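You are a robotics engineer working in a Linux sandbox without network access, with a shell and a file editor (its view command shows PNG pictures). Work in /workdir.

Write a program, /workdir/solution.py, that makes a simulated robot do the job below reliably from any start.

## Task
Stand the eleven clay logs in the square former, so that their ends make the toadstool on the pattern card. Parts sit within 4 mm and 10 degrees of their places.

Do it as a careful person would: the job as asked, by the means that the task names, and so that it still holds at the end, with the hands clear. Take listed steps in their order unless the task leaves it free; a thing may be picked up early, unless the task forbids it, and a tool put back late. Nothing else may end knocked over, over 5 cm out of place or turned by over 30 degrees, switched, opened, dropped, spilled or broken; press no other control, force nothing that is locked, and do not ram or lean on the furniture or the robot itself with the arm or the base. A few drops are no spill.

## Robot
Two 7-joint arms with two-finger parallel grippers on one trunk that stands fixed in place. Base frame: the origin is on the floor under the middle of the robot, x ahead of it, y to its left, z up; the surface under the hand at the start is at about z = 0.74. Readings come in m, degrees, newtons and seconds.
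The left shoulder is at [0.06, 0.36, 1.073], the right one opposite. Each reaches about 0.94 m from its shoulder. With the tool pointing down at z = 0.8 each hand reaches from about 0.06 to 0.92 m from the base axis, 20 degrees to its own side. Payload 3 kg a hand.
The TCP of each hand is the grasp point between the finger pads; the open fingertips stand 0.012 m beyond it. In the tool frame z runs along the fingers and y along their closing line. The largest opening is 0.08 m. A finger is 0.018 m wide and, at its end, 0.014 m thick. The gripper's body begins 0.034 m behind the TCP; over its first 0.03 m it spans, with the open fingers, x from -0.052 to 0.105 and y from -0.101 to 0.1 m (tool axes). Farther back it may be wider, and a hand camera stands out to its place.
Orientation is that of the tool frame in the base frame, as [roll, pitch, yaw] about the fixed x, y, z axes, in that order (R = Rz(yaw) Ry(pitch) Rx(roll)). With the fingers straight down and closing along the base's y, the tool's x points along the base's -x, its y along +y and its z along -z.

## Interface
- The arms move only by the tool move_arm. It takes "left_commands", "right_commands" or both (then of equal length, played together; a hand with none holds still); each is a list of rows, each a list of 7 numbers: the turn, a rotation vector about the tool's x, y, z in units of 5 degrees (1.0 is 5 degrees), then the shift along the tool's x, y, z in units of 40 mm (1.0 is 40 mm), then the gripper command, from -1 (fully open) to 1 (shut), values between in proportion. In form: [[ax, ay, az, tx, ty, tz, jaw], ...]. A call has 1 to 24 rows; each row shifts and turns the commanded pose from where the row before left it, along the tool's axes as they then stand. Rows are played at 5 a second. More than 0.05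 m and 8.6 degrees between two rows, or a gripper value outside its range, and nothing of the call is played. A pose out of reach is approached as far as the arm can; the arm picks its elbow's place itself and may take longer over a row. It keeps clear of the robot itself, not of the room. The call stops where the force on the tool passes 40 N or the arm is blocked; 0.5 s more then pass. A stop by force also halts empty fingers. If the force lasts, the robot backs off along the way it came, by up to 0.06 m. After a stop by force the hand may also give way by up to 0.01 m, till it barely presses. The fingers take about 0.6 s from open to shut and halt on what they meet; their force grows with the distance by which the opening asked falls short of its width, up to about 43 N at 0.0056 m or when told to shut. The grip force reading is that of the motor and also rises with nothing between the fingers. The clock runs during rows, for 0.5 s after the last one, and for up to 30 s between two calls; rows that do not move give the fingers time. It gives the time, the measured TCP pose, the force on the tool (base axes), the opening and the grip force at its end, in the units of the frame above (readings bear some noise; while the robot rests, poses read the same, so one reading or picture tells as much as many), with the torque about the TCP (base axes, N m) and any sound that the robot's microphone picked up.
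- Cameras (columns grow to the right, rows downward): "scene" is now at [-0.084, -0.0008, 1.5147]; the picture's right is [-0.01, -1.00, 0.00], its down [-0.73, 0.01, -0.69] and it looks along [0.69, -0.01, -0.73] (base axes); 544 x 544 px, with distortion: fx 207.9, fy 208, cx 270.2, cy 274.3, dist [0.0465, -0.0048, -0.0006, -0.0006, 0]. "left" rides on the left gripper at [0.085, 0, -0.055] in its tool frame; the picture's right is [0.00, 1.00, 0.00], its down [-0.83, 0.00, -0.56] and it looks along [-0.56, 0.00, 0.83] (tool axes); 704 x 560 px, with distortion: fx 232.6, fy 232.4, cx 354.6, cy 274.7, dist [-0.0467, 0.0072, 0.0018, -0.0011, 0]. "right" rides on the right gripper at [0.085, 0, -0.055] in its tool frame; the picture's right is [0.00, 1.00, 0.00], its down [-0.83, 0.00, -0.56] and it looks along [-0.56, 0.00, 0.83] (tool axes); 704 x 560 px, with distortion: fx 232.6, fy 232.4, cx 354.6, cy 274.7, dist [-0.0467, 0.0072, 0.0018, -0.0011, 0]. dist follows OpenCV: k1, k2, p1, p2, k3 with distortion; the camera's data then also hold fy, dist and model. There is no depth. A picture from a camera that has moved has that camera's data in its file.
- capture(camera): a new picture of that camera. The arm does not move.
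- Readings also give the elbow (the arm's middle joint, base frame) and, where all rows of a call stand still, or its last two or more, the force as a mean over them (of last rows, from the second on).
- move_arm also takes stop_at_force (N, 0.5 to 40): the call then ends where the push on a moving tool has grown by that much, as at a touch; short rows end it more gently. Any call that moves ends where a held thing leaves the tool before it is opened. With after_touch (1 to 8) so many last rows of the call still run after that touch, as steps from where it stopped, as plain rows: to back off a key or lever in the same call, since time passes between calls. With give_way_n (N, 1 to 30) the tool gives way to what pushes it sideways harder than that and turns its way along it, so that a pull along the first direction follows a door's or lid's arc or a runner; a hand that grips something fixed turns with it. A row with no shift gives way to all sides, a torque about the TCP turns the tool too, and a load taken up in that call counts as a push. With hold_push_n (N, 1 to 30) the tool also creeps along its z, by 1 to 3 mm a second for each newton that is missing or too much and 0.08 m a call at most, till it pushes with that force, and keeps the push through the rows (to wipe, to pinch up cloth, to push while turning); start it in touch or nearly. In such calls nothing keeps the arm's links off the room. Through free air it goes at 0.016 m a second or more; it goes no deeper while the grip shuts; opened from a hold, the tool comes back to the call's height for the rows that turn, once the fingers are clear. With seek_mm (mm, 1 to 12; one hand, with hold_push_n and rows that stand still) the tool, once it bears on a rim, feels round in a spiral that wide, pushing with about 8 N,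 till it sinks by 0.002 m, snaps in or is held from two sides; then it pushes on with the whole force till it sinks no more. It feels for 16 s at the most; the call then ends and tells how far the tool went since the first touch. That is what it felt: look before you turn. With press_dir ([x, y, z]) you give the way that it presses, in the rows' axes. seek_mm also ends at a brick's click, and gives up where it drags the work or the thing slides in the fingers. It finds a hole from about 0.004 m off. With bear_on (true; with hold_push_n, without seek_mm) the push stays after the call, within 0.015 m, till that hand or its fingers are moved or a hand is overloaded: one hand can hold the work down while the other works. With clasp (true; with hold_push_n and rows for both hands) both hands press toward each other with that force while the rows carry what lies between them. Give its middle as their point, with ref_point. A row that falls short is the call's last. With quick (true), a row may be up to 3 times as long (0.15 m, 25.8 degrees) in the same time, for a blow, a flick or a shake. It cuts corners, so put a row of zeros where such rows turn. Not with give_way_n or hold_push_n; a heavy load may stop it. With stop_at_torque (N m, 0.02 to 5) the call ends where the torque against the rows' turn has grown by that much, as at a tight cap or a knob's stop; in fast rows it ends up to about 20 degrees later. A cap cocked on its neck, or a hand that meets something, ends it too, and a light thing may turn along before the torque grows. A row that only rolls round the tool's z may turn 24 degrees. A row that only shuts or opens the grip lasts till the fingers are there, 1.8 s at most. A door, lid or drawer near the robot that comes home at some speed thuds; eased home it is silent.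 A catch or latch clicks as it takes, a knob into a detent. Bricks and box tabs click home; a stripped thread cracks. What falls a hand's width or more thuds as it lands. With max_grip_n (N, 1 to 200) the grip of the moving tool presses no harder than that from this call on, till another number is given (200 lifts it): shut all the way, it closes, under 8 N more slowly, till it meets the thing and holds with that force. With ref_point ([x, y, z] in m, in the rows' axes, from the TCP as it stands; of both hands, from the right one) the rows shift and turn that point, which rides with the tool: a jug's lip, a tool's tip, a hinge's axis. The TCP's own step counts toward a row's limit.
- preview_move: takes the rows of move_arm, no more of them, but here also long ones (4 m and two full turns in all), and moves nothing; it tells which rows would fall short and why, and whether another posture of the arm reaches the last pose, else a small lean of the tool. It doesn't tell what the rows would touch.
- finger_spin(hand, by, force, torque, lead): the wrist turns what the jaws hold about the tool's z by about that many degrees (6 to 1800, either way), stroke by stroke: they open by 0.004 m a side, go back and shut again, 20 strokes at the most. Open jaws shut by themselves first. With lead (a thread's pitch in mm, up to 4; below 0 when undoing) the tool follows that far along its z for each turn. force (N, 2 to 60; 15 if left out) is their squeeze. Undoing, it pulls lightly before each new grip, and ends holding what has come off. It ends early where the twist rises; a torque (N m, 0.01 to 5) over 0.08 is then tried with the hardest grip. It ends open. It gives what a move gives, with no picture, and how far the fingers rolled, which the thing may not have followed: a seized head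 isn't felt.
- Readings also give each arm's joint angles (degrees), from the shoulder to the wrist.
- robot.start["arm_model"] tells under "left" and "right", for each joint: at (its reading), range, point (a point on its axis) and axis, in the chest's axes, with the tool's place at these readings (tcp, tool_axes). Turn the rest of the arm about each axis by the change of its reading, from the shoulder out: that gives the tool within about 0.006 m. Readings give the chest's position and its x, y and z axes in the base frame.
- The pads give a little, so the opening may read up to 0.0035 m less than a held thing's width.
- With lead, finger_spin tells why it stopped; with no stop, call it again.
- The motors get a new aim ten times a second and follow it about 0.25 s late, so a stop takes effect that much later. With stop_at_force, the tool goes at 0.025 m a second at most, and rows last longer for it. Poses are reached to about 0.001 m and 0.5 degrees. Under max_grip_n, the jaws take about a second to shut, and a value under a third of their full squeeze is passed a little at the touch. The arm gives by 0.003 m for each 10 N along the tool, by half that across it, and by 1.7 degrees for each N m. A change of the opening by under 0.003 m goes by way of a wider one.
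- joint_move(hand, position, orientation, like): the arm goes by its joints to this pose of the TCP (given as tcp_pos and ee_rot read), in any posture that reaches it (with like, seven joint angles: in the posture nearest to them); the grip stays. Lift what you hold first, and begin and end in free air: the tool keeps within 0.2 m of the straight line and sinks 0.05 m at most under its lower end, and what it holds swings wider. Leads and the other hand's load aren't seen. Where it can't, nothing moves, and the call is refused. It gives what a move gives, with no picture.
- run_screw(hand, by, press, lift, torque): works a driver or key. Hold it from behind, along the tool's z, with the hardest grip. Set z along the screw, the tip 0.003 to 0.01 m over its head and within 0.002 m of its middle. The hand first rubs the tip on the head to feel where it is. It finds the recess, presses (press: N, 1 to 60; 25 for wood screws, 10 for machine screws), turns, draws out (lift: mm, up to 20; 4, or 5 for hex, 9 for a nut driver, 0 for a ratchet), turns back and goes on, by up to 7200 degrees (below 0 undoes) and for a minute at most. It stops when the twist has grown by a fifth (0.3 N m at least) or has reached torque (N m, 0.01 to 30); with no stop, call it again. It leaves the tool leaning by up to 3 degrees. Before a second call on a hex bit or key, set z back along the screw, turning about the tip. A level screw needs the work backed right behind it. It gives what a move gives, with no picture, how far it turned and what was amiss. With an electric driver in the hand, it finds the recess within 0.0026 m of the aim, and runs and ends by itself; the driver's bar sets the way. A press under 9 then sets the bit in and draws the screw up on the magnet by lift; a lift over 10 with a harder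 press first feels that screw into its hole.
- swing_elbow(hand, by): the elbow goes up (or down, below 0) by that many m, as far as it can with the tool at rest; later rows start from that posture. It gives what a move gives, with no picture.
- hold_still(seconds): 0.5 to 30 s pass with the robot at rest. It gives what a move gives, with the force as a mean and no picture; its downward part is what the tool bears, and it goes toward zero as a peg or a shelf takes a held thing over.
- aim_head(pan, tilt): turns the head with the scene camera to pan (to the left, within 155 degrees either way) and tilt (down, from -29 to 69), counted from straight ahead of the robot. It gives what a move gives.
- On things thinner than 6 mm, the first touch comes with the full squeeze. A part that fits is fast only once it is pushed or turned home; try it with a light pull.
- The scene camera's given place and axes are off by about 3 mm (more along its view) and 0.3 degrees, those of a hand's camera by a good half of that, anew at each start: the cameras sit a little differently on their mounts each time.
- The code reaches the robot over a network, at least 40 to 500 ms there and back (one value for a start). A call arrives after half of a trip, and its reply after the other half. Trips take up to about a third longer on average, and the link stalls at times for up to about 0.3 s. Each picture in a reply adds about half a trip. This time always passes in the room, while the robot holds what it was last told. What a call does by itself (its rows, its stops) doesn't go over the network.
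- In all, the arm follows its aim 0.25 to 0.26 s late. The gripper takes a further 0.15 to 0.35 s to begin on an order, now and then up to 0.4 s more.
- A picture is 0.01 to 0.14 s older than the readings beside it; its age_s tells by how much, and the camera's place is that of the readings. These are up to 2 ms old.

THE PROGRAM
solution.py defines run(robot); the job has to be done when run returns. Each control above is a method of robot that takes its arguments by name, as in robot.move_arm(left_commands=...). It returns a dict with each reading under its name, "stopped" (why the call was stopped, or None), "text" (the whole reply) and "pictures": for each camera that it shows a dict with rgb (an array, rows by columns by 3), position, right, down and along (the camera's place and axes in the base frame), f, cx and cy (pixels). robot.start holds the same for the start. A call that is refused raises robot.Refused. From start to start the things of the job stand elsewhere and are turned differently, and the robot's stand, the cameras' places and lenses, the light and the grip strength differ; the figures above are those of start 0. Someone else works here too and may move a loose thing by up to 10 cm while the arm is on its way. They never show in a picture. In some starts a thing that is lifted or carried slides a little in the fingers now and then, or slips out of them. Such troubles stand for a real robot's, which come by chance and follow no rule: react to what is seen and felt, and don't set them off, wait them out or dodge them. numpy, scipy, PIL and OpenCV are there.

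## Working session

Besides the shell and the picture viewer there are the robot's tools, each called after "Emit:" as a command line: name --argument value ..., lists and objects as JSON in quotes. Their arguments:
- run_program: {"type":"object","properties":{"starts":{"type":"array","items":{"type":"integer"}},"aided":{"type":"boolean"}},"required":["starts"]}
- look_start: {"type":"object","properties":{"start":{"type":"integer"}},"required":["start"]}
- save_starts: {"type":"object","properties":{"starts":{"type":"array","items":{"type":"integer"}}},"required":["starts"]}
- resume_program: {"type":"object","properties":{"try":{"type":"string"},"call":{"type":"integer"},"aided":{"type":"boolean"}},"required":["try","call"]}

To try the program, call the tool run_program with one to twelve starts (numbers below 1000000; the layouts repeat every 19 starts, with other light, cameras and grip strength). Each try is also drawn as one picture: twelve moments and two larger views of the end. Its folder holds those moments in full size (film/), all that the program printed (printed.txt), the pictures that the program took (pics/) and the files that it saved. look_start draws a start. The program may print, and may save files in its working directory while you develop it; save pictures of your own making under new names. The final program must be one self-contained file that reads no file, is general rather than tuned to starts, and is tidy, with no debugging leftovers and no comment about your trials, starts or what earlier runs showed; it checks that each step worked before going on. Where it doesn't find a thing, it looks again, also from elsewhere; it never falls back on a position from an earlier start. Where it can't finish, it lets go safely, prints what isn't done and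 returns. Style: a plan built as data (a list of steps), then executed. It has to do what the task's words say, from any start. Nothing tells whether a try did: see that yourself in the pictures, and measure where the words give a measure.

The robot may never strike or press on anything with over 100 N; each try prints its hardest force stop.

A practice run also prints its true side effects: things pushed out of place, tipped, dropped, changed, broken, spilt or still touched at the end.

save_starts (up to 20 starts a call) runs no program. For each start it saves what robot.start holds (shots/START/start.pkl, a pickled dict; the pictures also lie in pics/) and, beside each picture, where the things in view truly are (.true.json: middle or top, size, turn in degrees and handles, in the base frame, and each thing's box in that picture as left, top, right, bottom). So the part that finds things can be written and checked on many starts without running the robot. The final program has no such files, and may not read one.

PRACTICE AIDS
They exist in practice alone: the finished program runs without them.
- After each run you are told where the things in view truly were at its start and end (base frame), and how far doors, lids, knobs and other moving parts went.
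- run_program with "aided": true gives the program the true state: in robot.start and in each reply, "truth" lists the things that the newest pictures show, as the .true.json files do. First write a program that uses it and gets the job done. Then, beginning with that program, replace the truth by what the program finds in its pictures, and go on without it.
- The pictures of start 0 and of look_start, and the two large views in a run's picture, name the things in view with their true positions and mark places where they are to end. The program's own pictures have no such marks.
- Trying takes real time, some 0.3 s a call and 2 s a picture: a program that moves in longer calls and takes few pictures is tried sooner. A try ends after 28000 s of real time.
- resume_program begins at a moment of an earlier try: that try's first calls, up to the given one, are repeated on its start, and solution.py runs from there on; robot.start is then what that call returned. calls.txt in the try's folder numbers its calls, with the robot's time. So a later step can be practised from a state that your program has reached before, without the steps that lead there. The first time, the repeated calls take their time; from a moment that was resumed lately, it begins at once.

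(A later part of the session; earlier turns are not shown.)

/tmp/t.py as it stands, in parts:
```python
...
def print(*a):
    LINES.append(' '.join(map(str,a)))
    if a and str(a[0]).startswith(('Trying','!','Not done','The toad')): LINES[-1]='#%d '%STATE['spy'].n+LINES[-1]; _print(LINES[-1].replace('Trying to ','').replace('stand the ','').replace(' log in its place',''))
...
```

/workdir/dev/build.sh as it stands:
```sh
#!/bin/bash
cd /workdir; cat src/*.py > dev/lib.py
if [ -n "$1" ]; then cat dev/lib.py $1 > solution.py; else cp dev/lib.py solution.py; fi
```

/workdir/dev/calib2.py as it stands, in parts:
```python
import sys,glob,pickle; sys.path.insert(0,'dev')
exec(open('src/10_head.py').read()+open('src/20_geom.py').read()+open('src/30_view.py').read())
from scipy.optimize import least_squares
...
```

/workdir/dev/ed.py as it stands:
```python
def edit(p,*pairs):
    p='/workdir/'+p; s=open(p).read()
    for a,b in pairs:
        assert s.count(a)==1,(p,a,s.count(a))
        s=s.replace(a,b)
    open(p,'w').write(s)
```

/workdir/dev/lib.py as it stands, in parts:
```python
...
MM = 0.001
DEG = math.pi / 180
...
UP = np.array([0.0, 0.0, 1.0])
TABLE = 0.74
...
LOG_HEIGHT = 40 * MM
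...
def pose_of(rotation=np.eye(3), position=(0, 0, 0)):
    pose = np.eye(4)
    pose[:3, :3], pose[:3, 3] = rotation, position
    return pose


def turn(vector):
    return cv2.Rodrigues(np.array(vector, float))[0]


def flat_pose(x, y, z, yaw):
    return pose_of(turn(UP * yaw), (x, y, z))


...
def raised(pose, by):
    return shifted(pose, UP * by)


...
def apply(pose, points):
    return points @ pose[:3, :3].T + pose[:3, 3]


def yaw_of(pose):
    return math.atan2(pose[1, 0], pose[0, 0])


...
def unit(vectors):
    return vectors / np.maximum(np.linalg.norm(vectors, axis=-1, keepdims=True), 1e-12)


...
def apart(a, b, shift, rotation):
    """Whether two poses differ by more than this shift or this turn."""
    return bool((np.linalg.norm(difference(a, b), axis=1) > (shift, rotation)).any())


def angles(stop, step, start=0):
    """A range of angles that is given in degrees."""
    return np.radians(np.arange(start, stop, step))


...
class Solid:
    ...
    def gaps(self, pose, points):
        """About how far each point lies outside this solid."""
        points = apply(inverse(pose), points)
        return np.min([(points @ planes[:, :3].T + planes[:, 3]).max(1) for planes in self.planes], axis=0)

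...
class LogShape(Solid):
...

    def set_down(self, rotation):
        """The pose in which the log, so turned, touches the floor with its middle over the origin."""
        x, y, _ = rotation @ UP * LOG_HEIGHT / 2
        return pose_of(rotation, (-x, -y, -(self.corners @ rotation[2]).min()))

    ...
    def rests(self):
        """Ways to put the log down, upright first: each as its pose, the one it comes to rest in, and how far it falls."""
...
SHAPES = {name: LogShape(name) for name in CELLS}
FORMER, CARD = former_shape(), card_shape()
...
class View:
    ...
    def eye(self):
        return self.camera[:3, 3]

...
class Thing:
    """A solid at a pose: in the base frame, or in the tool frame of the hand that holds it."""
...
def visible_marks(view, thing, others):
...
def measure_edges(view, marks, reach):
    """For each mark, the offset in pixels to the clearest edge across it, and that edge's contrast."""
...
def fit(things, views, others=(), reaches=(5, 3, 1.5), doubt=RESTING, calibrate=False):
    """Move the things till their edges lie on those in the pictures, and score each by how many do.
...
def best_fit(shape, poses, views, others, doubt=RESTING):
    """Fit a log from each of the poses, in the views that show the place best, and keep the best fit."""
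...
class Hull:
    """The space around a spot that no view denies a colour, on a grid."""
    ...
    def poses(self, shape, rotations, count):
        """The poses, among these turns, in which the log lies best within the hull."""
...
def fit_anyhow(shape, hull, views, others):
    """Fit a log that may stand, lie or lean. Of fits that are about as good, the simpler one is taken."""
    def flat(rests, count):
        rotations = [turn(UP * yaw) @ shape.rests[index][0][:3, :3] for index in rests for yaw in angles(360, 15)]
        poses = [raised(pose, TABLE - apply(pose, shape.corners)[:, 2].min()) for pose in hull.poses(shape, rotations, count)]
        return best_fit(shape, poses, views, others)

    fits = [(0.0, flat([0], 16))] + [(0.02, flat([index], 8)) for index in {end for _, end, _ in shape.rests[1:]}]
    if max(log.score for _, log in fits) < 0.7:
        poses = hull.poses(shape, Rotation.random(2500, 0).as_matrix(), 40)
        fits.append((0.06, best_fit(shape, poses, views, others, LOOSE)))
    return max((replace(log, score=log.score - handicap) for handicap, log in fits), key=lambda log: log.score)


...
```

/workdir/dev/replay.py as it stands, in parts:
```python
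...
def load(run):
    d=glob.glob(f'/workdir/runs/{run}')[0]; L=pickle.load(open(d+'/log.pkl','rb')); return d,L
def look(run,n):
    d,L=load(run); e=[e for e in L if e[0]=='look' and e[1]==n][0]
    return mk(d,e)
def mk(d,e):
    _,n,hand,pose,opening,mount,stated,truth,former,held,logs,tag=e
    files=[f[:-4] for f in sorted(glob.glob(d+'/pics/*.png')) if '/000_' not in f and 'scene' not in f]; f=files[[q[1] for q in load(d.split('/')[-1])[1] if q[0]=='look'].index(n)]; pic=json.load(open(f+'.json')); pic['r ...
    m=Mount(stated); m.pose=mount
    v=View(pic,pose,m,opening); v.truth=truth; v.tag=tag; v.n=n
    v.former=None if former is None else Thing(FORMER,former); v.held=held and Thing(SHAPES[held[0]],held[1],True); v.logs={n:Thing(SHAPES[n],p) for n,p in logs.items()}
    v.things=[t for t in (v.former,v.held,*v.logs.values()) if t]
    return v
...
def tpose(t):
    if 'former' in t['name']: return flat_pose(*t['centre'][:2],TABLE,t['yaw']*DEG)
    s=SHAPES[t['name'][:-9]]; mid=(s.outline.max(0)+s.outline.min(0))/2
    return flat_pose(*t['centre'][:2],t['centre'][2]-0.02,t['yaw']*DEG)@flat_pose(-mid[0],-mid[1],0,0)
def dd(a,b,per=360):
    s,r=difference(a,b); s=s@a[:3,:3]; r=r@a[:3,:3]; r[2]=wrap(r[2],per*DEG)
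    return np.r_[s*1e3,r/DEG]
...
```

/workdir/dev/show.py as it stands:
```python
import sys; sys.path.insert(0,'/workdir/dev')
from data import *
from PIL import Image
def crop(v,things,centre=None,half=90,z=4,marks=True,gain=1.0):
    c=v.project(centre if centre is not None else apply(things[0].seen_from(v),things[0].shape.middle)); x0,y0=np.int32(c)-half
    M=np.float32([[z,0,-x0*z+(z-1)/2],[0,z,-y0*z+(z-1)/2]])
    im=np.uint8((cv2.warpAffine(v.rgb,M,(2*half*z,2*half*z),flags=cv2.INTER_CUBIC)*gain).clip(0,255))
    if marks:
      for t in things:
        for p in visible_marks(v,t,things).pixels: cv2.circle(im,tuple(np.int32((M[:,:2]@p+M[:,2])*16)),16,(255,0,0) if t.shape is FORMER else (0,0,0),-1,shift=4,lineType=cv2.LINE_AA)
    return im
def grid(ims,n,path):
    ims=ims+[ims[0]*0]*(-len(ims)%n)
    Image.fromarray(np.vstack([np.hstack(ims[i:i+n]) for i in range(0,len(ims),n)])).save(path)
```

```bash
cd /workdir && grep -n "survey\|held\|measure .* 1 " runs/023_start62/log.txt | cut -c1-150 | sed -n '1,14p;24,44p'; sed -n '/#219 identify/,/#249 identify/p' runs/023_start62/log.txt | cut -c1-170
```

```text
1:#18 survey [[85.9, -0.3, -56.5], [84.1, 0.1, -53.7]] 0.63 {} []
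3:   #21 measure brown 1 0.81 err (-0.3 -0.8 -0.0|-0.0 -0.0 0.0) 
5:   #25 held 0.83  change (0.1 0.0 -0.0|1.0 -0.0 0.2) err (-0.1 -0.1 0.4|0.8 -0.0 -0.1) tilt1 at (-0.2 1.1 48.4|0.8 -0.0 -0.2)
7:   #27 held 0.82  change (0.2 0.1 0.1|0.2 -0.0 -0.1) err (-0.1 -0.5 0.3|0.4 -0.1 0.8) tilt1 at (0.6 -0.1 26.3|0.4 -0.1 -0.1)
11:   #34 measure brown 1 1.05 err (0.6 -1.0 -0.0|-0.0 0.0 0.4) at (0.5 -0.4 0.0|-0.0 -0.0 0.5)
15:   #37 measure large red 1 0.88 err (-0.5 0.1 0.0|-0.0 -0.0 -0.7) 
17:   #42 held 0.87  change (-0.6 -0.0 -0.6|-0.1 0.0 0.1) err (-0.7 -0.9 -0.2|-0.3 0.1 -0.7) at (2.3 3.7 46.8|-0.3 0.1 0.1)
19:   #44 held 0.86  change (-0.0 0.0 -0.1|-0.1 0.0 -0.1) err (-0.5 -0.1 -0.1|-0.2 0.2 -0.2) at (1.1 -0.0 25.9|-0.2 0.2 -0.2)
23:   #51 measure large red 1 1.08 err (-0.1 -0.0 -0.0|-0.0 0.0 -0.4) at (0.4 -0.4 0.0|-0.0 -0.0 0.6)
26:   #53 measure cream 1 0.81 err (0.5 -0.3 0.0|-0.0 0.0 0.5) 
28:   #58 held 0.85  change (0.0 -1.5 -1.4|-1.4 0.7 -0.4) err (1.0 0.9 0.2|-1.5 0.4 -0.4) at (-2.7 -5.0 47.2|-1.5 0.4 -0.4)
30:   #60 held 0.84  change (0.2 0.1 0.0|-0.0 -0.1 0.2) err (0.7 0.7 1.1|-0.1 -0.1 0.3) tilt1 at (-0.8 0.5 26.1|-0.1 -0.1 0.4)
34:   #69 measure cream 1 1.03 err (1.2 -0.3 -0.0|-0.0 0.0 0.0) at (-1.5 0.6 0.0|-0.0 -0.0 0.1)
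37:   #72 measure small red 1 0.90 err (-0.8 0.7 -0.0|0.0 0.0 -0.0) 
97:   #165 STOP stopped in row 3 (left hand): the held thing left the tool; the commanded pose is now the measured one [0.5804, 0.1153, 0.7849] [0.7, 
108:   #179 measure medium red 1 0.92 err centre [-0.2 -0.2 -0.3] tilt 90 vs 90 
110:   #184 held 0.91  change (-0.3 0.2 0.6|0.0 0.2 0.0) err centre [-0.1  0.5 -0.4] tilt 90 vs 90 at (95.9 -65.4 48.9|-12.0 94.6 -58.2)
122:   #200 measure medium red 1 0.87 err centre [ 0.8 -0.4 -0.3] tilt 90 vs 90 
124:   #206 held 0.86  change (-0.4 -1.3 1.8|-0.0 1.2 0.5) err (-0.6 -1.0 1.5|0.1 1.4 -0.2) tilt1 at (140.4 -82.1 40.5|-0.6 1.3 59.4)
135:   #221 measure medium red 1 0.93 err (0.5 -0.6 0.0|0.0 -0.0 -0.1) 
137:   #225 held 0.84  change (-0.2 -0.3 -1.6|0.2 0.1 -0.6) err (-0.5 -0.4 -0.4|0.4 0.1 -0.2) tilt1 at (10.2 5.6 46.6|0.4 0.1 -0.2)
139:   #227 held 0.85 SWUNG change (-1.0 -0.1 -3.3|-0.1 2.2 0.0) err (-0.7 -0.2 -0.5|-0.0 2.3 -0.8) tilt2 at (-1.8 -0.7 22.5|-0.0 2.3 0.1)
142:   #229 held 0.90  change (-0.0 -0.0 -0.0|0.0 0.0 0.4) err (-0.0 -0.4 -0.2|0.0 -0.1 0.3) at (110.7 -78.1 40.8|0.0 -0.1 0.1)
145:   #235 measure medium red 1 0.91 err (-0.2 -0.2 0.0|0.0 -0.0 -0.0) 
148:   #240 measure medium red 1 0.00 err (33.1 -47.6 0.0|0.0 -0.0 -5.6) 
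159:   #252 measure medium red 1 0.87 err (-0.3 0.2 0.7|0.0 0.1 0.5) 
161:   #258 held 0.86  change (0.1 -0.5 -0.2|-0.4 -0.1 -0.1) err (0.1 -0.8 0.7|-0.5 -0.2 -0.0) at (11.0 5.7 47.7|-0.5 -0.2 0.1)
163:   #260 held 0.78  change (-0.1 0.2 0.1|0.3 0.0 -0.5) err (-0.3 -0.4 0.8|0.2 -0.0 -0.7) at (-1.1 -1.2 26.8|0.2 -0.0 -0.7)
166:   #267 measure medium red 1 0.97 err (-0.2 -0.4 0.0|0.0 0.0 -0.2) at (-2.1 -1.2 0.0|0.0 -0.0 -1.2)
171:   #271 measure small blue 1 0.81 err (-0.1 0.1 0.0|-0.0 0.0 -0.1) 
173:   #277 held 0.87  change (-0.3 0.1 0.1|0.1 -0.3 -0.5) err (-0.3 -0.3 -0.3|-0.0 -0.2 -0.5) at (-9.1 -0.9 48.7|-0.0 -0.2 -0.5)
175:   #279 held 0.85  change (0.1 0.1 -0.1|0.1 -0.1 0.0) err (-0.7 -0.1 0.2|0.0 -0.2 -1.0) at (0.7 -0.6 25.2|0.0 -0.2 -0.3)
178:   #286 measure small blue 1 1.04 err (-0.3 0.1 0.0|0.0 0.0 -0.3) at (0.8 0.4 0.0|0.0 0.0 0.6)
181:   #289 measure large blue 1 0.76 err (0.6 -0.6 0.0|0.0 0.0 -1.3) 
199:   #313 measure large blue 1 0.89 err centre [ 2.   1.2 -0. ] tilt 62 vs 60 at (-0.3 5.0 24.5|44.8 54.0 -101.7)
#219 identify red [0.56  0.106] 4 True 6s medium red 0.58 (0.9 0.2 0.0|0.0 0.0 2.1)
#219 pick medium red left firm cost 0.0 pitch -0 roll -0 w 22.7 closing [-0. -1.  0.] put lean 0 put pitch 0
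      former 0.60 (0.1 -0.3 0.0|0.0 -0.0 0.0)
   #221 measure medium red 1 0.93 err (0.5 -0.6 0.0|0.0 -0.0 -0.1) 
   width 21.9 (-0.7 0.0 0.1|0.0 0.0 0.0)
   #225 held 0.84  change (-0.2 -0.3 -1.6|0.2 0.1 -0.6) err (-0.5 -0.4 -0.4|0.4 0.1 -0.2) tilt1 at (10.2 5.6 46.6|0.4 0.1 -0.2)
      former 0.65 (-0.4 -0.2 0.0|0.0 -0.0 0.2)
   #227 held 0.85 SWUNG change (-1.0 -0.1 -3.3|-0.1 2.2 0.0) err (-0.7 -0.2 -0.5|-0.0 2.3 -0.8) tilt2 at (-1.8 -0.7 22.5|-0.0 2.3 0.1)
      former 0.66 (-0.4 -0.1 0.0|0.0 -0.0 0.1)
#227 Trying to stand the medium red log in its place: the medium red log has moved in the fingers.
   #229 held 0.90  change (-0.0 -0.0 -0.0|0.0 0.0 0.4) err (-0.0 -0.4 -0.2|0.0 -0.1 0.3) at (110.7 -78.1 40.8|0.0 -0.1 0.1)
   #231 STOP stopped in row 6 (left hand): touch [0.5876, 0.1015, 0.7898] [0.3, 0.0, 1.0] []
      former 0.58 (-0.6 0.1 0.0|0.0 -0.0 -0.4)
   #235 measure medium red 1 0.91 err (-0.2 -0.2 0.0|0.0 -0.0 -0.0) 
#235 pick medium red right firm cost 0.0 pitch -0 roll 0 w 22.7 closing [0. 1. 0.] put lean 0 put pitch 0
   #237 joint_move left [-40.3, 2.1, 19.9, 123.9, -0.7, 54.1, -19.6] [-20.4, 2.4, 0.0, 123.5, 0.2, 54.0, -20.3] [0.5694, 0.5492, 1.0204] None
   #240 measure medium red 1 0.00 err (33.1 -47.6 0.0|0.0 -0.0 -5.6) 
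   #240 forget medium red review
#240 Trying to stand the medium red log in its place: the medium red log is not as it was.
      former 0.47 (0.2 0.1 0.0|0.0 -0.0 -0.3)
   #249 measure brown 4 0.94 err (0.1 -0.1 1.1|0.4 -0.1 -0.2) at (0.4 -0.3 1.1|0.4 -0.1 -0.9)
   #249 measure large red 4 0.87 err (0.7 -1.1 1.0|-0.2 0.7 0.5) at (-0.3 -0.8 1.0|-0.2 0.7 1.8)
   #249 measure cream 4 0.89 err (1.1 -0.7 0.4|-0.2 -0.3 0.4) at (-0.9 0.1 0.4|-0.2 -0.3 -0.3)
   #249 measure small red 4 0.89 err (0.6 -0.1 0.7|0.1 -0.4 -0.3) at (1.1 -0.1 0.7|0.1 -0.4 -0.1)
#249 identify red [0.585 0.106] 4 True 8s medium red 0.62 (0.0 0.2 1.0|0.0 0.4 0.3)
```

```bash
cd /workdir && export OMP_NUM_THREADS=1 && cat > dev/e26.py <<'E'
import sys; sys.path.insert(0,'/workdir/dev')
from replay import *
R={}
for run in sys.argv[1:]:
    d,L=load(run); E=[e for e in L if e[0]=='look' and e[11]=='look_at']; groups=[]
    for e in E:
        if groups and e[1]-groups[-1][-1][1]<=3 and len(groups[-1])<4: groups[-1].append(e)
        else: groups.append([e])
    seen=set()
    for g in groups:
        e=g[0]; T={}
        for q in g: T.update(q[7])
        spot=np.mean([apply(q[3]@q[5],UP*0.16)[:2] for q in g],0)
        for n,t in T.items():
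            if n in SHAPES and t['tilt']<2 and t['centre'][2]<0.762 and np.linalg.norm(spot-t['centre'][:2])<0.07 and (n,round(t['centre'][0],2)) not in seen:
                seen.add((n,round(t['centre'][0],2)))
                vs=[mk(d,q) for q in g]; v=vs[0]; others=[v.former]+[l for m,l in v.logs.items() if m!=n]; shape=SHAPES[n]
                hull=Hull(shape.colour,np.array(t['centre'][:2]),vs,others)
                def flat(index,count):
                    rotations = [turn(UP * yaw) @ shape.rests[index][0][:3, :3] for yaw in angles(360, 15)]
                    return best_fit(shape,[raised(pose, TABLE - apply(pose, shape.corners)[:, 2].min()) for pose in hull.poses(shape, rotations, count)],vs,others)
                a,b=flat(0,16),flat(1,8); R.setdefault(n,[]).append('%.2f%+.2f'%(a.score,b.score-a.score))
for n in R: print(n,*R[n])
E
python3 dev/e26.py 022_start56 022_start57 020_start17 023_start60 023_start61 019_start44 > /tmp/a &  python3 dev/e26.py 022_start58 022_start59 020_start12 023_start62 023_start56 019_start15 > /tmp/b; wait; sort /tmp/a /tmp/b
```

```text
brown 0.88-0.09
brown 0.91-0.06 0.72-0.01
cream 0.78-0.31
curved blue 0.74+0.00 0.81-0.02 0.69+0.05 0.79+0.01
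curved blue 0.75+0.02 0.79-0.00 0.70+0.03
dark green 0.83-0.18
large blue 0.77-0.24 0.83-0.21 0.63-0.14
large blue 0.84-0.24 0.91-0.33
large red 0.86-0.28
light green 0.83-0.28 0.76-0.15 0.85-0.21 0.61-0.16 0.85-0.21
light green 0.84-0.20 0.82-0.23 0.91-0.28 0.88-0.29 0.86-0.19
medium red 0.68-0.13 0.86-0.22 0.86-0.25 0.58-0.04 0.62-0.01
medium red 0.82-0.27 0.79-0.21 0.84-0.20
small blue 0.87-0.16 0.88-0.22
small blue 0.90-0.11 0.68-0.03
small red 0.87-0.27 0.81-0.26 0.84-0.37
small red 0.90-0.24 0.87-0.30
yellow 0.75+0.01
yellow 0.81+0.01
```

```bash
cd /workdir && export OMP_NUM_THREADS=1 && python3 - <<'E'
import sys; sys.path.insert(0,'dev')
from ed import edit
edit('src/20_geom.py',('''    def set_down(self, rotation):
''','''    def other_way_up(self, pose):
        """The poses with the ends swapped in which the log looks the same as in this one."""
        flips = (pose_of(turn(np.r_[unit(corner), 0] * math.pi), UP * LOG_HEIGHT) for corner in self.outline)
        return [pose @ flip for flip in flips if self.gaps(flip, self.corners).max() < 0.1 * MM]

    def set_down(self, rotation):
'''))
edit('src/40_find.py',('''    return max((replace(log, score=log.score - handicap) for handicap, log in fits), key=lambda log: log.score)
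''','''    score, pose = max(((log.score - handicap, log.pose) for handicap, log in fits), key=lambda pair: pair[0])
    pose = min([pose, *shape.other_way_up(pose)], key=lean_of)
    upright = flat_pose(*pose[:2, 3], TABLE, yaw_of(pose))
    return Thing(shape, pose if apart(pose, upright, 2.5 * MM, 3 * DEG) else upright, score=score)
'''))
E
dev/build.sh; python3 -c "
import sys; sys.path.insert(0,'dev')
from lib import *
print({n:len(s.other_way_up(np.eye(4))) for n,s in SHAPES.items()})"; dev/build.sh dev/t_log.py; cat dev/final.py
```

```text
{'yellow': 0, 'curved blue': 0, 'large red': 0, 'small red': 0, 'medium red': 0, 'brown': 0, 'small blue': 0, 'cream': 0, 'large blue': 0, 'dark green': 0, 'light green': 0}
import sys; sys.path.insert(0,'/workdir/dev')
from replay import *
def errs(T):
    F=tpose(T['square cane former']); best=None
    for k in range(4):
        G=F@flat_pose(0,0,0,k*math.pi/2); E={n:dd(G@flat_pose(*SHAPES[n].home,FLOOR,0),tpose(T[n])) for n in SHAPES if n in T}
        c=sum(min(np.linalg.norm(e[:3]),20) for e in E.values())
        if best is None or c<best[0]: best=(c,E)
    return best[1]
if __name__=='__main__':
  A=[]
  for pat in sys.argv[1:]:
   for d in sorted(glob.glob(f'/workdir/runs/{pat}*')):
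    if not os.path.exists(d+'/log.pkl'): continue
    L=pickle.load(open(d+'/log.pkl','rb')); T={}; slides=[]; prev=None
    for e in L:
        if e[0]!='look': continue
        T.update(e[7])
        if e[9] and e[9][0] in e[7] and (prev is None or prev!=e[9][0]):
            s=(e[3]@e[9][1])[2,3]-tpose(e[7][e[9][0]])[2,3]
            if s>0.002: slides.append('%d:%s %.1f'%(e[1],e[9][0],s*1e3))
        prev=e[9] and e[9][0]
    if not T: continue
    E=errs(T); w=sorted(E,key=lambda n:-np.linalg.norm(E[n][:3]))[:2]; r=max(E,key=lambda n:abs(E[n][5]))
    print(d.split('/')[-1],len(E),*['%s %.1f'%(n,np.linalg.norm(E[n][:3])) for n in w],'|',r,'%.0f deg'%E[r][5],'slides',slides)
    if len(E)==11 and np.linalg.norm(E[w[0]][:3])<8: A.append([E[n] for n in SHAPES])
  A=np.array(A)
  if len(A)>6:
    for i,n in enumerate(SHAPES): print('%12s'%n,A[:,i][:,[0,1,5]].mean(0),A[:,i][:,[0,1,5]].std(0),'max %.1f'%np.linalg.norm(A[:,i,:2],axis=1).max())
```

Emit:
run_program --starts '[63,64,65,66,67,68]' --aided true

```text
start 63: the program ran to its end; ended at 767 s after 330 calls; force stops 0; side effects: none; picture: runs/024_start63/film.png
truly, at the start (base frame, m): square cane former middle [0.69, -0.019, 0.756], turned -111.0 degrees; dark green clay log middle [0.689, -0.149, 0.76], turned 179.0 degrees; light green clay log middle [0.68, -0.204, 0.76], turned 66.0 degrees; small blue clay log middle [0.554, 0.088, 0.76], turned -13.0 degrees; cream clay log middle [0.683, -0.279, 0.76], turned 28.0 degrees; large blue clay log middle [0.762, -0.358, 0.76], turned -47.0 degrees; brown clay log middle [0.531, -0.166, 0.76], turned 145.0 degrees; small red clay log middle [0.824, -0.171, 0.76], turned 78.0 degrees; large red clay log middle [0.837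, -0.015, 0.76], turned 156.0 degrees; medium red clay log middle [0.539, -0.005, 0.76], turned 142.0 degrees; yellow clay log middle [0.73, 0.114, 0.76], turned 49.0 degrees; curved blue clay log middle [0.606, -0.16, 0.76], turned 93.0 degrees; baking pin middle [0.672, -0.435, 0.818], turned -90.0 degrees; baking pin middle [0.722, -0.435, 0.818], turned -90.0 degrees; tiny purple toadstool middle [0.519, 0.312, 0.758], turned -90.0 degrees; drilled pin block middle [0.722, -0.435, 0.754], turned -90.0 degrees
truly, at the end (base frame, m): square cane former middle [0.69, -0.019, 0.756], turned -111.0 degrees; dark green clay log middle [0.713, 0.003, 0.77], turned 160.0 degrees; light green clay log middle [0.683, 0.015, 0.77], turned 158.0 degrees; small blue clay log middle [0.714, -0.02, 0.77], turned 159.0 degrees; cream clay log middle [0.699, -0.008, 0.77], turned 159.0 degrees; large blue clay log middle [0.674, -0.005, 0.77], turned 158.0 degrees; brown clay log middle [0.691, -0.02, 0.77], turned 158.0 degrees; small red clay log middle [0.707, -0.045, 0.77], turned 159.0 degrees; large red clay log middle [0.683, -0.039, 0.77], turned 158.0 degrees; medium red clay log middle [0.665, -0.029, 0.77], turned 158.0 degrees; yellow clay log middle [0.703, -0.049, 0.77], turned 160.0 degrees; curved blue clay log middle [0.661, -0.032, 0.77], turned 158.0 degrees; garden base middle [0.632, 0.562, 0.753], turned -90.0 degrees; baking pin middle [0.672, -0.435, 0.818], turned -90.0 degrees; tiny orange toadstool middle [0.482, 0.447, 0.758], turned -90.0 degrees; baking pin middle [0.722, -0.435, 0.818], turned -90.0 degrees
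#186 light green: the light green log slipped out of the fingers.
#330 The toadstool stands in the former.

start 64: the program ran to its end; ended at 444 s after 223 calls; force stops 0; side effects: none; picture: runs/024_start64/film.png
truly, at the start (base frame, m): square cane former middle [0.763, 0.036, 0.756], turned -70.0 degrees; dark green clay log middle [0.638, 0.172, 0.76], turned -148.0 degrees; light green clay log middle [0.541, 0.349, 0.76], turned 104.0 degrees; small blue clay log middle [0.603, 0.247, 0.76], turned 75.0 degrees; cream clay log middle [0.575, 0.081, 0.76], turned 54.0 degrees; large blue clay log middle [0.812, -0.084, 0.76], turned 163.0 degrees; brown clay log middle [0.579, 0.031, 0.76], turned 157.0 degrees; small red clay log middle [0.692, -0.078, 0.76], turned 95.0 degrees; large red clay log middle [0.753, 0.15, 0.76], turned 167.0 degrees; medium red clay log middle [0.638, 0.105, 0.76], turned 117.0 degrees; yellow clay log middle [0.745, 0.32, 0.76], turned -73.0 degrees; curved blue clay log middle [0.564, 0.149, 0.76], turned 33.0 degrees; tiny purple toadstool middle [0.519, 0.462, 0.758], turned -90.0 degrees; stone well middle [0.587, 0.46, 0.75], turned -90.0 degrees; blue garden seat middle [0.649, 0.46, 0.755], turned -102.0 degrees; baking pin middle [0.672, -0.285, 0.818], turned -90.0 degrees
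truly, at the end (base frame, m): square cane former middle [0.763, 0.036, 0.756], turned -70.0 degrees; dark green clay log middle [0.794, 0.034, 0.77], turned 111.0 degrees; light green clay log middle [0.783, 0.065, 0.77], turned 109.0 degrees; small blue clay log middle [0.778, 0.017, 0.77], turned 112.0 degrees; cream clay log middle [0.777, 0.037, 0.77], turned 111.0 degrees; large blue clay log middle [0.762, 0.059, 0.77], turned 110.0 degrees; brown clay log middle [0.762, 0.035, 0.77], turned 110.0 degrees; small red clay log middle [0.755, 0.006, 0.77], turned 109.0 degrees; large red clay log middle [0.743, 0.028, 0.77], turned 110.0 degrees; medium red clay log middle [0.739, 0.048, 0.77], turned 110.0 degrees; yellow clay log middle [0.75, 0.007, 0.77], turned 111.0 degrees; curved blue clay log middle [0.733, 0.049, 0.77], turned 109.0 degrees; tiny yellow toadstool middle [0.532, 0.527, 0.758], turned -90.0 degrees; orange snail middle [0.596, 0.534, 0.756], turned -70.0 degrees; rose arch middle [0.655, 0.534, 0.768], turned -82.0 degrees; tiny purple toadstool middle [0.519, 0.462, 0.758], turned -90.0 degrees
#223 The toadstool stands in the former.

start 65: the program ran to its end; ended at 495 s after 249 calls; force stops 0; side effects: none; picture: runs/024_start65/film.png
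truly, at the start (base frame, m): square cane former middle [0.697, 0.161, 0.756], turned -31.0 degrees; dark green clay log middle [0.528, -0.108, 0.76], turned 79.0 degrees; light green clay log middle [0.428, 0.112, 0.76], turned -35.0 degrees; small blue clay log middle [0.652, -0.061, 0.76], turned 129.0 degrees; cream clay log middle [0.499, 0.062, 0.76], turned -45.0 degrees; large blue clay log middle [0.627, -0.181, 0.76], turned 62.0 degrees; brown clay log middle [0.489, 0.297, 0.76], turned -108.0 degrees; small red clay log middle [0.685, 0.304, 0.76], turned 56.0 degrees; large red clay log middle [0.687, 0.031, 0.76], turned 166.0 degrees; medium red clay log middle [0.709, -0.159, 0.76], turned 103.0 degrees; yellow clay log middle [0.755, -0.018, 0.76], turned 170.0 degrees; curved blue clay log middle [0.553, 0.171, 0.76], turned -73.0 degrees; tiny purple toadstool middle [0.469, 0.412, 0.758], turned -90.0 degrees; stone well middle [0.537, 0.41, 0.75], turned -90.0 degrees; tiny yellow toadstool middle [0.482, 0.477, 0.758], turned -90.0 degrees; blue garden seat middle [0.599, 0.41, 0.755], turned -102.0 degrees
truly, at the end (base frame, m): square cane former middle [0.697, 0.161, 0.756], turned -31.0 degrees; dark green clay log middle [0.679, 0.187, 0.77], turned -120.0 degrees; light green clay log middle [0.663, 0.159, 0.77], turned -120.0 degrees; small blue clay log middle [0.702, 0.185, 0.77], turned -119.0 degrees; cream clay log middle [0.687, 0.172, 0.77], turned -120.0 degrees; large blue clay log middle [0.679, 0.146, 0.77], turned -120.0 degrees; brown clay log middle [0.697, 0.161, 0.77], turned -120.0 degrees; small red clay log middle [0.725, 0.174, 0.77], turned -120.0 degrees; large red clay log middle [0.715, 0.152, 0.77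], turned -120.0 degrees; medium red clay log middle [0.702, 0.135, 0.77], turned -120.0 degrees; yellow clay log middle [0.728, 0.169, 0.77], turned -121.0 degrees; curved blue clay log middle [0.704, 0.131, 0.77], turned -122.0 degrees; rose arch middle [0.605, 0.484, 0.768], turned -82.0 degrees; orange snail middle [0.546, 0.484, 0.756], turned -70.0 degrees; tiny yellow toadstool middle [0.482, 0.477, 0.758], turned -90.0 degrees; picket fence middle [0.655, 0.484, 0.755], turned -93.0 degrees
#111 small blue: the small blue log is not as it was.
#249 The toadstool stands in the former.

start 66: the program ran to its end; ended at 553 s after 248 calls; force stops 0; side effects: none; picture: runs/024_start66/film.png
truly, at the start (base frame, m): square cane former middle [0.738, 0.1, 0.756], turned -114.0 degrees; dark green clay log middle [0.503, -0.25, 0.76], turned -166.0 degrees; light green clay log middle [0.597, 0.179, 0.76], turned 148.0 degrees; small blue clay log middle [0.778, -0.027, 0.76], turned 140.0 degrees; cream clay log middle [0.665, -0.158, 0.76], turned 43.0 degrees; large blue clay log middle [0.673, -0.27, 0.76], turned -141.0 degrees; brown clay log middle [0.466, -0.062, 0.76], turned 83.0 degrees; small red clay log middle [0.603, 0.012, 0.76], turned -114.0 degrees; large red clay log middle [0.546, -0.001, 0.76], turned 69.0 degrees; medium red clay log middle [0.677, -0.096, 0.76], turned -63.0 degrees; yellow clay log middle [0.479, 0.085, 0.76], turned 133.0 degrees; curved blue clay log middle [0.725, -0.224, 0.76], turned 103.0 degrees; tiny purple toadstool middle [0.469, 0.362, 0.758], turned -90.0 degrees; stone well middle [0.537, 0.36, 0.75], turned -90.0 degrees; blue garden seat middle [0.599, 0.36, 0.755],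 turned -102.0 degrees; tiny yellow toadstool middle [0.482, 0.427, 0.758], turned -90.0 degrees
truly, at the end (base frame, m): square cane former middle [0.738, 0.1, 0.756], turned -114.0 degrees; dark green clay log middle [0.717, 0.124, 0.77], turned -114.0 degrees; light green clay log middle [0.703, 0.093, 0.77], turned -115.0 degrees; small blue clay log middle [0.74, 0.124, 0.77], turned -113.0 degrees; cream clay log middle [0.727, 0.109, 0.77], turned -114.0 degrees; large blue clay log middle [0.721, 0.084, 0.77], turned -115.0 degrees; brown clay log middle [0.738, 0.1, 0.77], turned -115.0 degrees; small red clay log middle [0.764, 0.115, 0.77], turned -115.0 degrees; large red clay log middle [0.757, 0.092, 0.77], turned -115.0 degrees; medium red clay log middle [0.745, 0.075, 0.77], turned -115.0 degrees; yellow clay log middle [0.768, 0.112, 0.77], turned -114.0 degrees; curved blue clay log middle [0.75, 0.071, 0.77], turned -114.0 degrees; garden base middle [0.582, 0.612, 0.753], turned -90.0 degrees; rose arch middle [0.605, 0.434, 0.768], turned -82.0 degrees; orange snail middle [0.546, 0.434, 0.756], turned -70.0 degrees; steel baking rack middle [0.672, -0.535, 0.763], turned -90.0 degrees
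#248 The toadstool stands in the former.

start 67: the program ran to its end; ended at 523 s after 226 calls; force stops 0; side effects: none; picture: runs/024_start67/film.png
truly, at the start (base frame, m): square cane former middle [0.643, -0.013, 0.756], turned 101.0 degrees; dark green clay log middle [0.489, -0.109, 0.76], turned -13.0 degrees; light green clay log middle [0.557, 0.124, 0.76], turned 54.0 degrees; small blue clay log middle [0.756, -0.048, 0.76], turned 24.0 degrees; cream clay log middle [0.726, -0.155, 0.76], turned -122.0 degrees; large blue clay log middle [0.801, -0.27, 0.76], turned 154.0 degrees; brown clay log middle [0.531, -0.046, 0.76], turned -62.0 degrees; small red clay log middle [0.761, 0.008, 0.76], turned 123.0 degrees; large red clay log middle [0.527, 0.219, 0.76], turned -129.0 degrees; medium red clay log middle [0.634, 0.097, 0.76], turned -85.0 degrees; yellow clay log middle [0.424, 0.067, 0.76], turned 106.0 degrees; curved blue clay log middle [0.622, -0.125, 0.76], turned 54.0 degrees; baking pin middle [0.622, -0.385, 0.818], turned -90.0 degrees; baking pin middle [0.672, -0.385, 0.818], turned -90.0 degrees; stone well middle [0.537, 0.36, 0.75], turned -90.0 degrees; tiny purple toadstool middle [0.469, 0.362, 0.758], turned -90.0 degrees
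truly, at the end (base frame, m): square cane former middle [0.643, -0.013, 0.756], turned 101.0 degrees; dark green clay log middle [0.611, -0.006, 0.77], turned -79.0 degrees; light green clay log middle [0.618, -0.038, 0.77], turned -78.0 degrees; small blue clay log middle [0.63, 0.009, 0.77], turned -78.0 degrees; cream clay log middle [0.628, -0.011, 0.77], turned -78.0 degrees; large blue clay log middle [0.638, -0.034, 0.77], turned -78.0 degrees; brown clay log middle [0.643, -0.013, 0.77], turned -78.0 degrees; small red clay log middle [0.654, 0.015, 0.77], turned -78.0 degrees; large red clay log middle [0.662, -0.009, 0.77], turned -78.0 degrees; medium red clay log middle [0.664, -0.029, 0.77], turned -78.0 degrees; yellow clay log middle [0.66, 0.014, 0.77], turned -79.0 degrees; curved blue clay log middle [0.669, -0.031, 0.77], turned -79.0 degrees; garden base middle [0.582, 0.612, 0.753], turned -90.0 degrees; rose arch middle [0.605, 0.434, 0.768], turned -82.0 degrees; steel baking rack middle [0.672, -0.535, 0.763], turned -90.0 degrees; orange snail middle [0.546, 0.434, 0.756], turned -70.0 degrees
#226 The toadstool stands in the former.

start 68: the program ran to its end; ended at 592 s after 296 calls; force stops 0; side effects: none; picture: runs/024_start68/film.png
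truly, at the start (base frame, m): square cane former middle [0.688, -0.001, 0.756], turned -67.0 degrees; dark green clay log middle [0.629, 0.15, 0.76], turned -38.0 degrees; light green clay log middle [0.825, -0.097, 0.76], turned 74.0 degrees; small blue clay log middle [0.802, -0.02, 0.76], turned 41.0 degrees; cream clay log middle [0.748, 0.174, 0.76], turned 82.0 degrees; large blue clay log middle [0.566, 0.04, 0.76], turned 2.0 degrees; brown clay log middle [0.737, 0.115, 0.76], turned -179.0 degrees; small red clay log middle [0.712, 0.288, 0.76], turned -92.0 degrees; large red clay log middle [0.817, 0.271, 0.76], turned -59.0 degrees; medium red clay log middle [0.473, 0.08, 0.76], turned 61.0 degrees; yellow clay log middle [0.576, 0.09, 0.76], turned -82.0 degrees; curved blue clay log middle [0.709, -0.111, 0.76], turned -82.0 degrees; baking pin middle [0.672, -0.335, 0.818], turned -90.0 degrees; baking pin middle [0.722, -0.335, 0.818], turned -90.0 degrees; tiny purple toadstool middle [0.519, 0.412, 0.758], turned -90.0 degrees; drilled pin block middle [0.722, -0.335, 0.754], turned -90.0 degrees
truly, at the end (base frame, m): square cane former middle [0.688, -0.001, 0.756], turned -67.0 degrees; dark green clay log middle [0.656, -0.001, 0.77], turned -68.0 degrees; light green clay log middle [0.668, -0.031, 0.77], turned -68.0 degrees; small blue clay log middle [0.671, 0.017, 0.77], turned -67.0 degrees; cream clay log middle [0.673, -0.002, 0.77], turned -67.0 degrees; large blue clay log middle [0.687, -0.024, 0.77], turned -68.0 degrees; brown clay log middle [0.689, -0.003, 0.77], turned -66.0 degrees; small red clay log middle [0.694, 0.028, 0.77], turned -66.0 degrees; large red clay log middle [0.706, 0.007, 0.77], turned -66.0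 degrees; medium red clay log middle [0.712, -0.013, 0.77], turned -66.0 degrees; yellow clay log middle [0.699, 0.027, 0.77], turned -65.0 degrees; curved blue clay log middle [0.718, -0.013, 0.77], turned -67.0 degrees; tiny yellow toadstool middle [0.532, 0.477, 0.758], turned -90.0 degrees; rose arch middle [0.655, 0.484, 0.768], turned -82.0 degrees; tiny orange toadstool middle [0.482, 0.547, 0.758], turned -90.0 degrees; orange snail middle [0.596, 0.484, 0.756], turned -70.0 degrees
#125 large blue: the large blue log is not as it was.
#233 yellow: the former is not to be seen.
#296 The toadstool stands in the former.
```

```bash
cd /workdir && export OMP_NUM_THREADS=1 && sed -i 's/if self.gaps(flip, self.corners).max() < 0.1 \* MM\]/if self.gaps(flip, self.corners).max() < 1 * MM]/' src/20_geom.py && dev/build.sh && python3 -c "
import sys; sys.path.insert(0,'dev')
from lib import *
print({n:len(s.other_way_up(np.eye(4))) for n,s in SHAPES.items()})"; python3 dev/final.py 024; sed -n '/#2[12][0-9] pick yellow/,/#25[0-9] pick/p' runs/024_start68/log.txt | cut -c1-170 | head -30;  sed -n '/pick light green/,/identify.*True/p' runs/024_start63/log.txt | cut -c1-200 | head -12
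```

```text
{'yellow': 1, 'curved blue': 1, 'large red': 0, 'small red': 0, 'medium red': 0, 'brown': 0, 'small blue': 0, 'cream': 0, 'large blue': 0, 'dark green': 0, 'light green': 0}
024_start63 11 dark green 1.5 medium red 1.4 | yellow 1 deg slides ['215:light green 21.9', '235:light green 19.2']
024_start64 11 medium red 1.6 large blue 1.5 | small blue 2 deg slides []
024_start65 11 large red 2.1 curved blue 1.9 | small blue 2 deg slides []
024_start66 11 medium red 2.5 curved blue 1.6 | large red -1 deg slides []
024_start67 11 small red 2.6 large red 2.1 | large red 1 deg slides []
024_start68 11 yellow 2.6 brown 2.6 | yellow 2 deg slides ['275:curved blue 2.3']
#180 pick light green right firm cost 0.0 pitch 0 roll -0 w 12.0 closing [0. 1. 0.] put lean 0 put pitch 0
   #182 measure light green 1 0.83 err (-0.4 0.2 0.0|-0.0 0.0 0.1) 
   width 11.6 (-0.2 0.0 -0.7|0.0 0.0 0.0)
   #186 STOP stopped in row 11 (right hand): the held thing left the tool; the commanded pose is now the measured one [0.6808, -0.0601, 0.8484] [0.4, 0.1, 0.0] []
#186 Trying to stand the light green log in its place: the light green log slipped out of the fingers.
      former 0.65 (-0.0 0.4 -0.0|-0.0 0.0 -0.2)
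   #195 measure brown 4 0.90 err (1.8 0.4 1.2|1.8 -1.5 -1.1) at (0.7 0.9 1.2|1.8 -1.5 -0.9)
   #195 measure large red 4 1.02 err (-0.4 -0.5 0.2|-0.5 0.2 -0.5) at (-0.9 0.1 0.2|-0.5 0.2 0.7)
   #195 measure cream 4 1.07 err (-0.5 -1.3 0.1|-0.8 0.5 0.4) at (-0.0 0.5 0.1|-0.8 0.5 0.6)
   #195 measure small red 4 0.97 err (-0.5 -0.3 0.2|-0.5 -0.4 1.3) at (0.1 -0.9 0.2|-0.5 -0.4 1.5)
   #195 measure medium red 4 1.02 err (0.8 -0.4 0.1|-0.6 -0.2 0.2) at (-0.5 0.1 0.1|-0.6 -0.2 0.3)
   #195 measure small blue 4 1.05 err (0.1 -0.3 0.2|-0.2 0.5 0.0) at (0.3 0.1 0.2|-0.2 0.5 -0.8)
```

```bash
cd /workdir && grep -n "#233 Trying" runs/024_start68/log.txt; awk '/#233 Trying/{print NR}' runs/024_start68/log.txt | while read n; do sed -n "$((n-12)),$((n+22))p" runs/024_start68/log.txt | cut -c1-190; done; grep "former" runs/024_start68/log.txt | awk '{printf "%s ",$2}'
```

```text
138:#233 Trying to stand the yellow log in its place: the former is not to be seen.
   #199 held 0.81  change (-0.1 0.4 0.0|0.2 0.0 0.5) err (0.3 -0.1 -0.4|0.4 -0.2 0.6) at (-0.9 0.5 26.6|0.4 -0.2 0.6)
      former 0.59 (0.1 -0.8 0.0|0.0 -0.0 0.1)
      former 0.65 (0.4 -0.8 0.0|0.0 -0.0 0.1)
   #206 measure light green 1 1.01 err (0.2 -0.4 0.0|0.0 -0.0 -0.2) at (-0.1 -0.2 0.0|-0.0 -0.0 -0.3)
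      true: brown (2.8 1.8 -0|-0 0 1.9) large r (-2 0.7 -0|-0 0 -0.1) cream (-1.4 0.6 -0|-0 0 -0.1) small r (-0.7 0.7 -0|-0 0 -0.1) medium  (-1.9 2 -0|-0.9) small b (-1 0.4 -0|-0 0 -0.1) lar
#206 pick yellow left firm cost 0.0 pitch 0 roll -0 w 14.8 closing [-0.71  0.71  0.  ] put lean 0 put pitch 0
      former 0.55 (3.1 0.3 0.0|0.0 -0.0 0.1)
   #209 measure yellow 1 0.88 err (0.4 0.2 0.0|-0.0 0.0 -0.1) 
   width 14.5 (-0.1 -0.1 0.0|0.0 0.0 0.0)
   #214 held 0.85  change (-0.5 0.0 0.2|0.1 0.3 0.5) err (-0.3 0.7 0.1|0.2 0.1 -0.4) at (-5.0 8.5 48.1|0.2 0.1 0.5)
      former 0.45 (1.6 -0.3 0.0|0.0 -0.0 0.5)
   #216 held 0.88  change (-0.3 -0.1 0.2|0.1 0.3 -0.1) err (0.4 0.1 0.4|0.1 -0.1 -0.5) at (0.7 -1.4 26.4|0.1 -0.1 0.0)
#233 Trying to stand the yellow log in its place: the former is not to be seen.
   #236 held 0.90  change (1.1 0.7 -5.0|0.3 -1.1 0.7) err (1.3 0.6 -0.8|0.2 -1.3 -0.6) tilt1 at (-217.5 -60.7 36.2|0.6 -1.2 36.9)
   #238 STOP stopped in row 7 (left hand): touch [0.5608, 0.2129, 0.7892] [0.2, 0.3, -0.4] []
   #242 measure yellow 1 0.84 err (-0.2 0.0 0.0|-0.0 -0.0 -0.5) 
#242 pick yellow left firm cost 0.0 pitch -0 roll 0 w 14.8 closing [ 0.71 -0.71  0.  ] put lean 0 put pitch 0
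   #245 measure yellow 1 0.84 err (-0.8 -0.8 0.0|-0.0 -0.0 -0.7) 
   width 14.3 (-0.5 -0.5 0.0|0.0 0.0 0.0)
   #249 held 0.84  change (0.3 -0.2 0.3|-0.0 -0.0 -0.9) err (0.0 -0.4 0.4|-0.0 -0.0 -1.2) at (-6.8 6.7 49.4|-0.0 -0.0 -0.8)
      former 0.71 (-0.3 -0.8 0.0|0.0 -0.0 -0.2)
   #251 held 0.86  change (0.1 0.1 0.1|-0.0 -0.1 -0.2) err (0.3 -0.5 -0.0|-0.1 -0.1 -1.5) at (1.2 -1.5 26.0|-0.1 -0.1 -0.2)
      former 0.64 (0.2 -0.8 0.0|0.0 -0.0 -0.3)
      former 0.70 (-0.1 -0.8 0.0|0.0 -0.0 -0.1)
   #258 measure yellow 1 0.94 err (-0.8 -0.9 0.0|0.0 -0.0 -1.8) at (1.6 -2.8 -0.0|0.0 0.0 1.3)
   #258 forget yellow set_in
      true: brown (2.4 -0.1 -0|-0 0 2.1) large r (1 -0.6 -0|-0 0 2.1) cream (-0.9 0.5 -0|-0.1) small r (2.1 -1.5 -0|-0 0 2.1) medium  (0.9 -0.1 -0|-0 0 2.1) small b (-0.6 0.2 -0|-0.1) large 
      former 0.48 (-0.2 -0.6 0.0|0.0 -0.0 -0.1)
   #266 measure brown 4 0.89 err (-0.7 0.2 1.6|0.2 0.1 -1.1) at (1.9 -0.1 1.6|0.2 0.1 0.9)
   #266 measure large red 4 0.93 err (-0.8 -0.3 0.9|-0.3 0.5 -0.2) at (0.3 -1.1 0.9|-0.3 0.5 1.8)
   #266 measure cream 4 1.02 err (-0.1 -0.2 0.6|0.1 -0.4 0.1) at (-1.0 0.2 0.6|0.1 -0.4 0.2)
   #266 measure small red 4 0.92 err (-0.7 -0.4 0.5|-0.6 0.2 -0.9) at (1.6 -2.1 0.5|-0.6 0.2 1.1)
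   #266 measure medium red 4 0.92 err (-0.4 0.8 0.7|0.3 -0.1 0.1) at (0.5 0.5 0.7|0.3 -0.1 2.2)
   #266 measure small blue 4 0.98 err (0.5 0.9 0.8|0.7 -0.8 0.4) at (0.0 1.0 0.8|0.7 -0.8 0.4)
   #266 measure large blue 4 0.98 err (-1.0 0.6 0.9|0.1 0.6 -0.3) at (-1.1 -0.6 0.9|0.1 0.6 -1.3)
0.66 0.61 0.61 0.54 0.74 0.68 0.71 0.50 0.77 0.72 0.81 0.64 0.53 0.54 0.47 0.63 0.50 0.57 0.60 0.60 0.57 0.56 0.56 0.69 0.69 0.65 0.66 0.57 0.60 0.54 0.54 0.47 0.76 0.69 0.59 0.65 0.55 0.45 Trying 0.71 0.64 0.70 0.48 0.50 0.61 0.61 0.60 0.46 The 
```

```bash
cd /workdir && export OMP_NUM_THREADS=1 && cat > dev/e27.py <<'E'
import sys; sys.path.insert(0,'/workdir/dev')
from replay import *
ims=[]
for n in (214,216):
    v=look('024_start68',n); t=Thing(FORMER,v.former.pose); fit([t],[v],v.things,(7,4,2.5,1.5)); tp=tpose(v.truth['square cane former']); print(t.score,dd(tp,t.pose,90),dd(tp,v.former.pose,90))
    m=visible_marks(v,t,v.things); off,con=measure_edges(v,m,1.5)
    im=np.uint8((cv2.resize(v.rgb,None,fx=3,fy=3,interpolation=cv2.INTER_CUBIC)*1.2).clip(0,255))
    for p,o,c in zip(m.pixels,off,con): cv2.circle(im,tuple(np.int32(((p+.5)*3-.5)*16)),24,(0,255,0) if abs(o)<0.7 and c>2.8 else (255,0,0) if c>2.8 else (0,0,255),-1,shift=4,lineType=cv2.LINE_AA)
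    c=np.int32(m.pixels.mean(0)*3); ims.append(im[max(c[1]-330,0):max(c[1]-330,0)+660,max(c[0]-380,0):max(c[0]-380,0)+760])
Image.fromarray(np.hstack(ims)).save('/tmp/a.png')
E
python3 dev/e27.py
```

```text
0.44895633733990814 [ 1.55 -0.29  0.    0.   -0.    0.52] [ 3.06  0.26  0.    0.   -0.    0.08]
0.33946750334007075 [ 0.79 -0.22  0.    0.   -0.    0.92] [ 1.55 -0.29  0.    0.   -0.    0.52]
```

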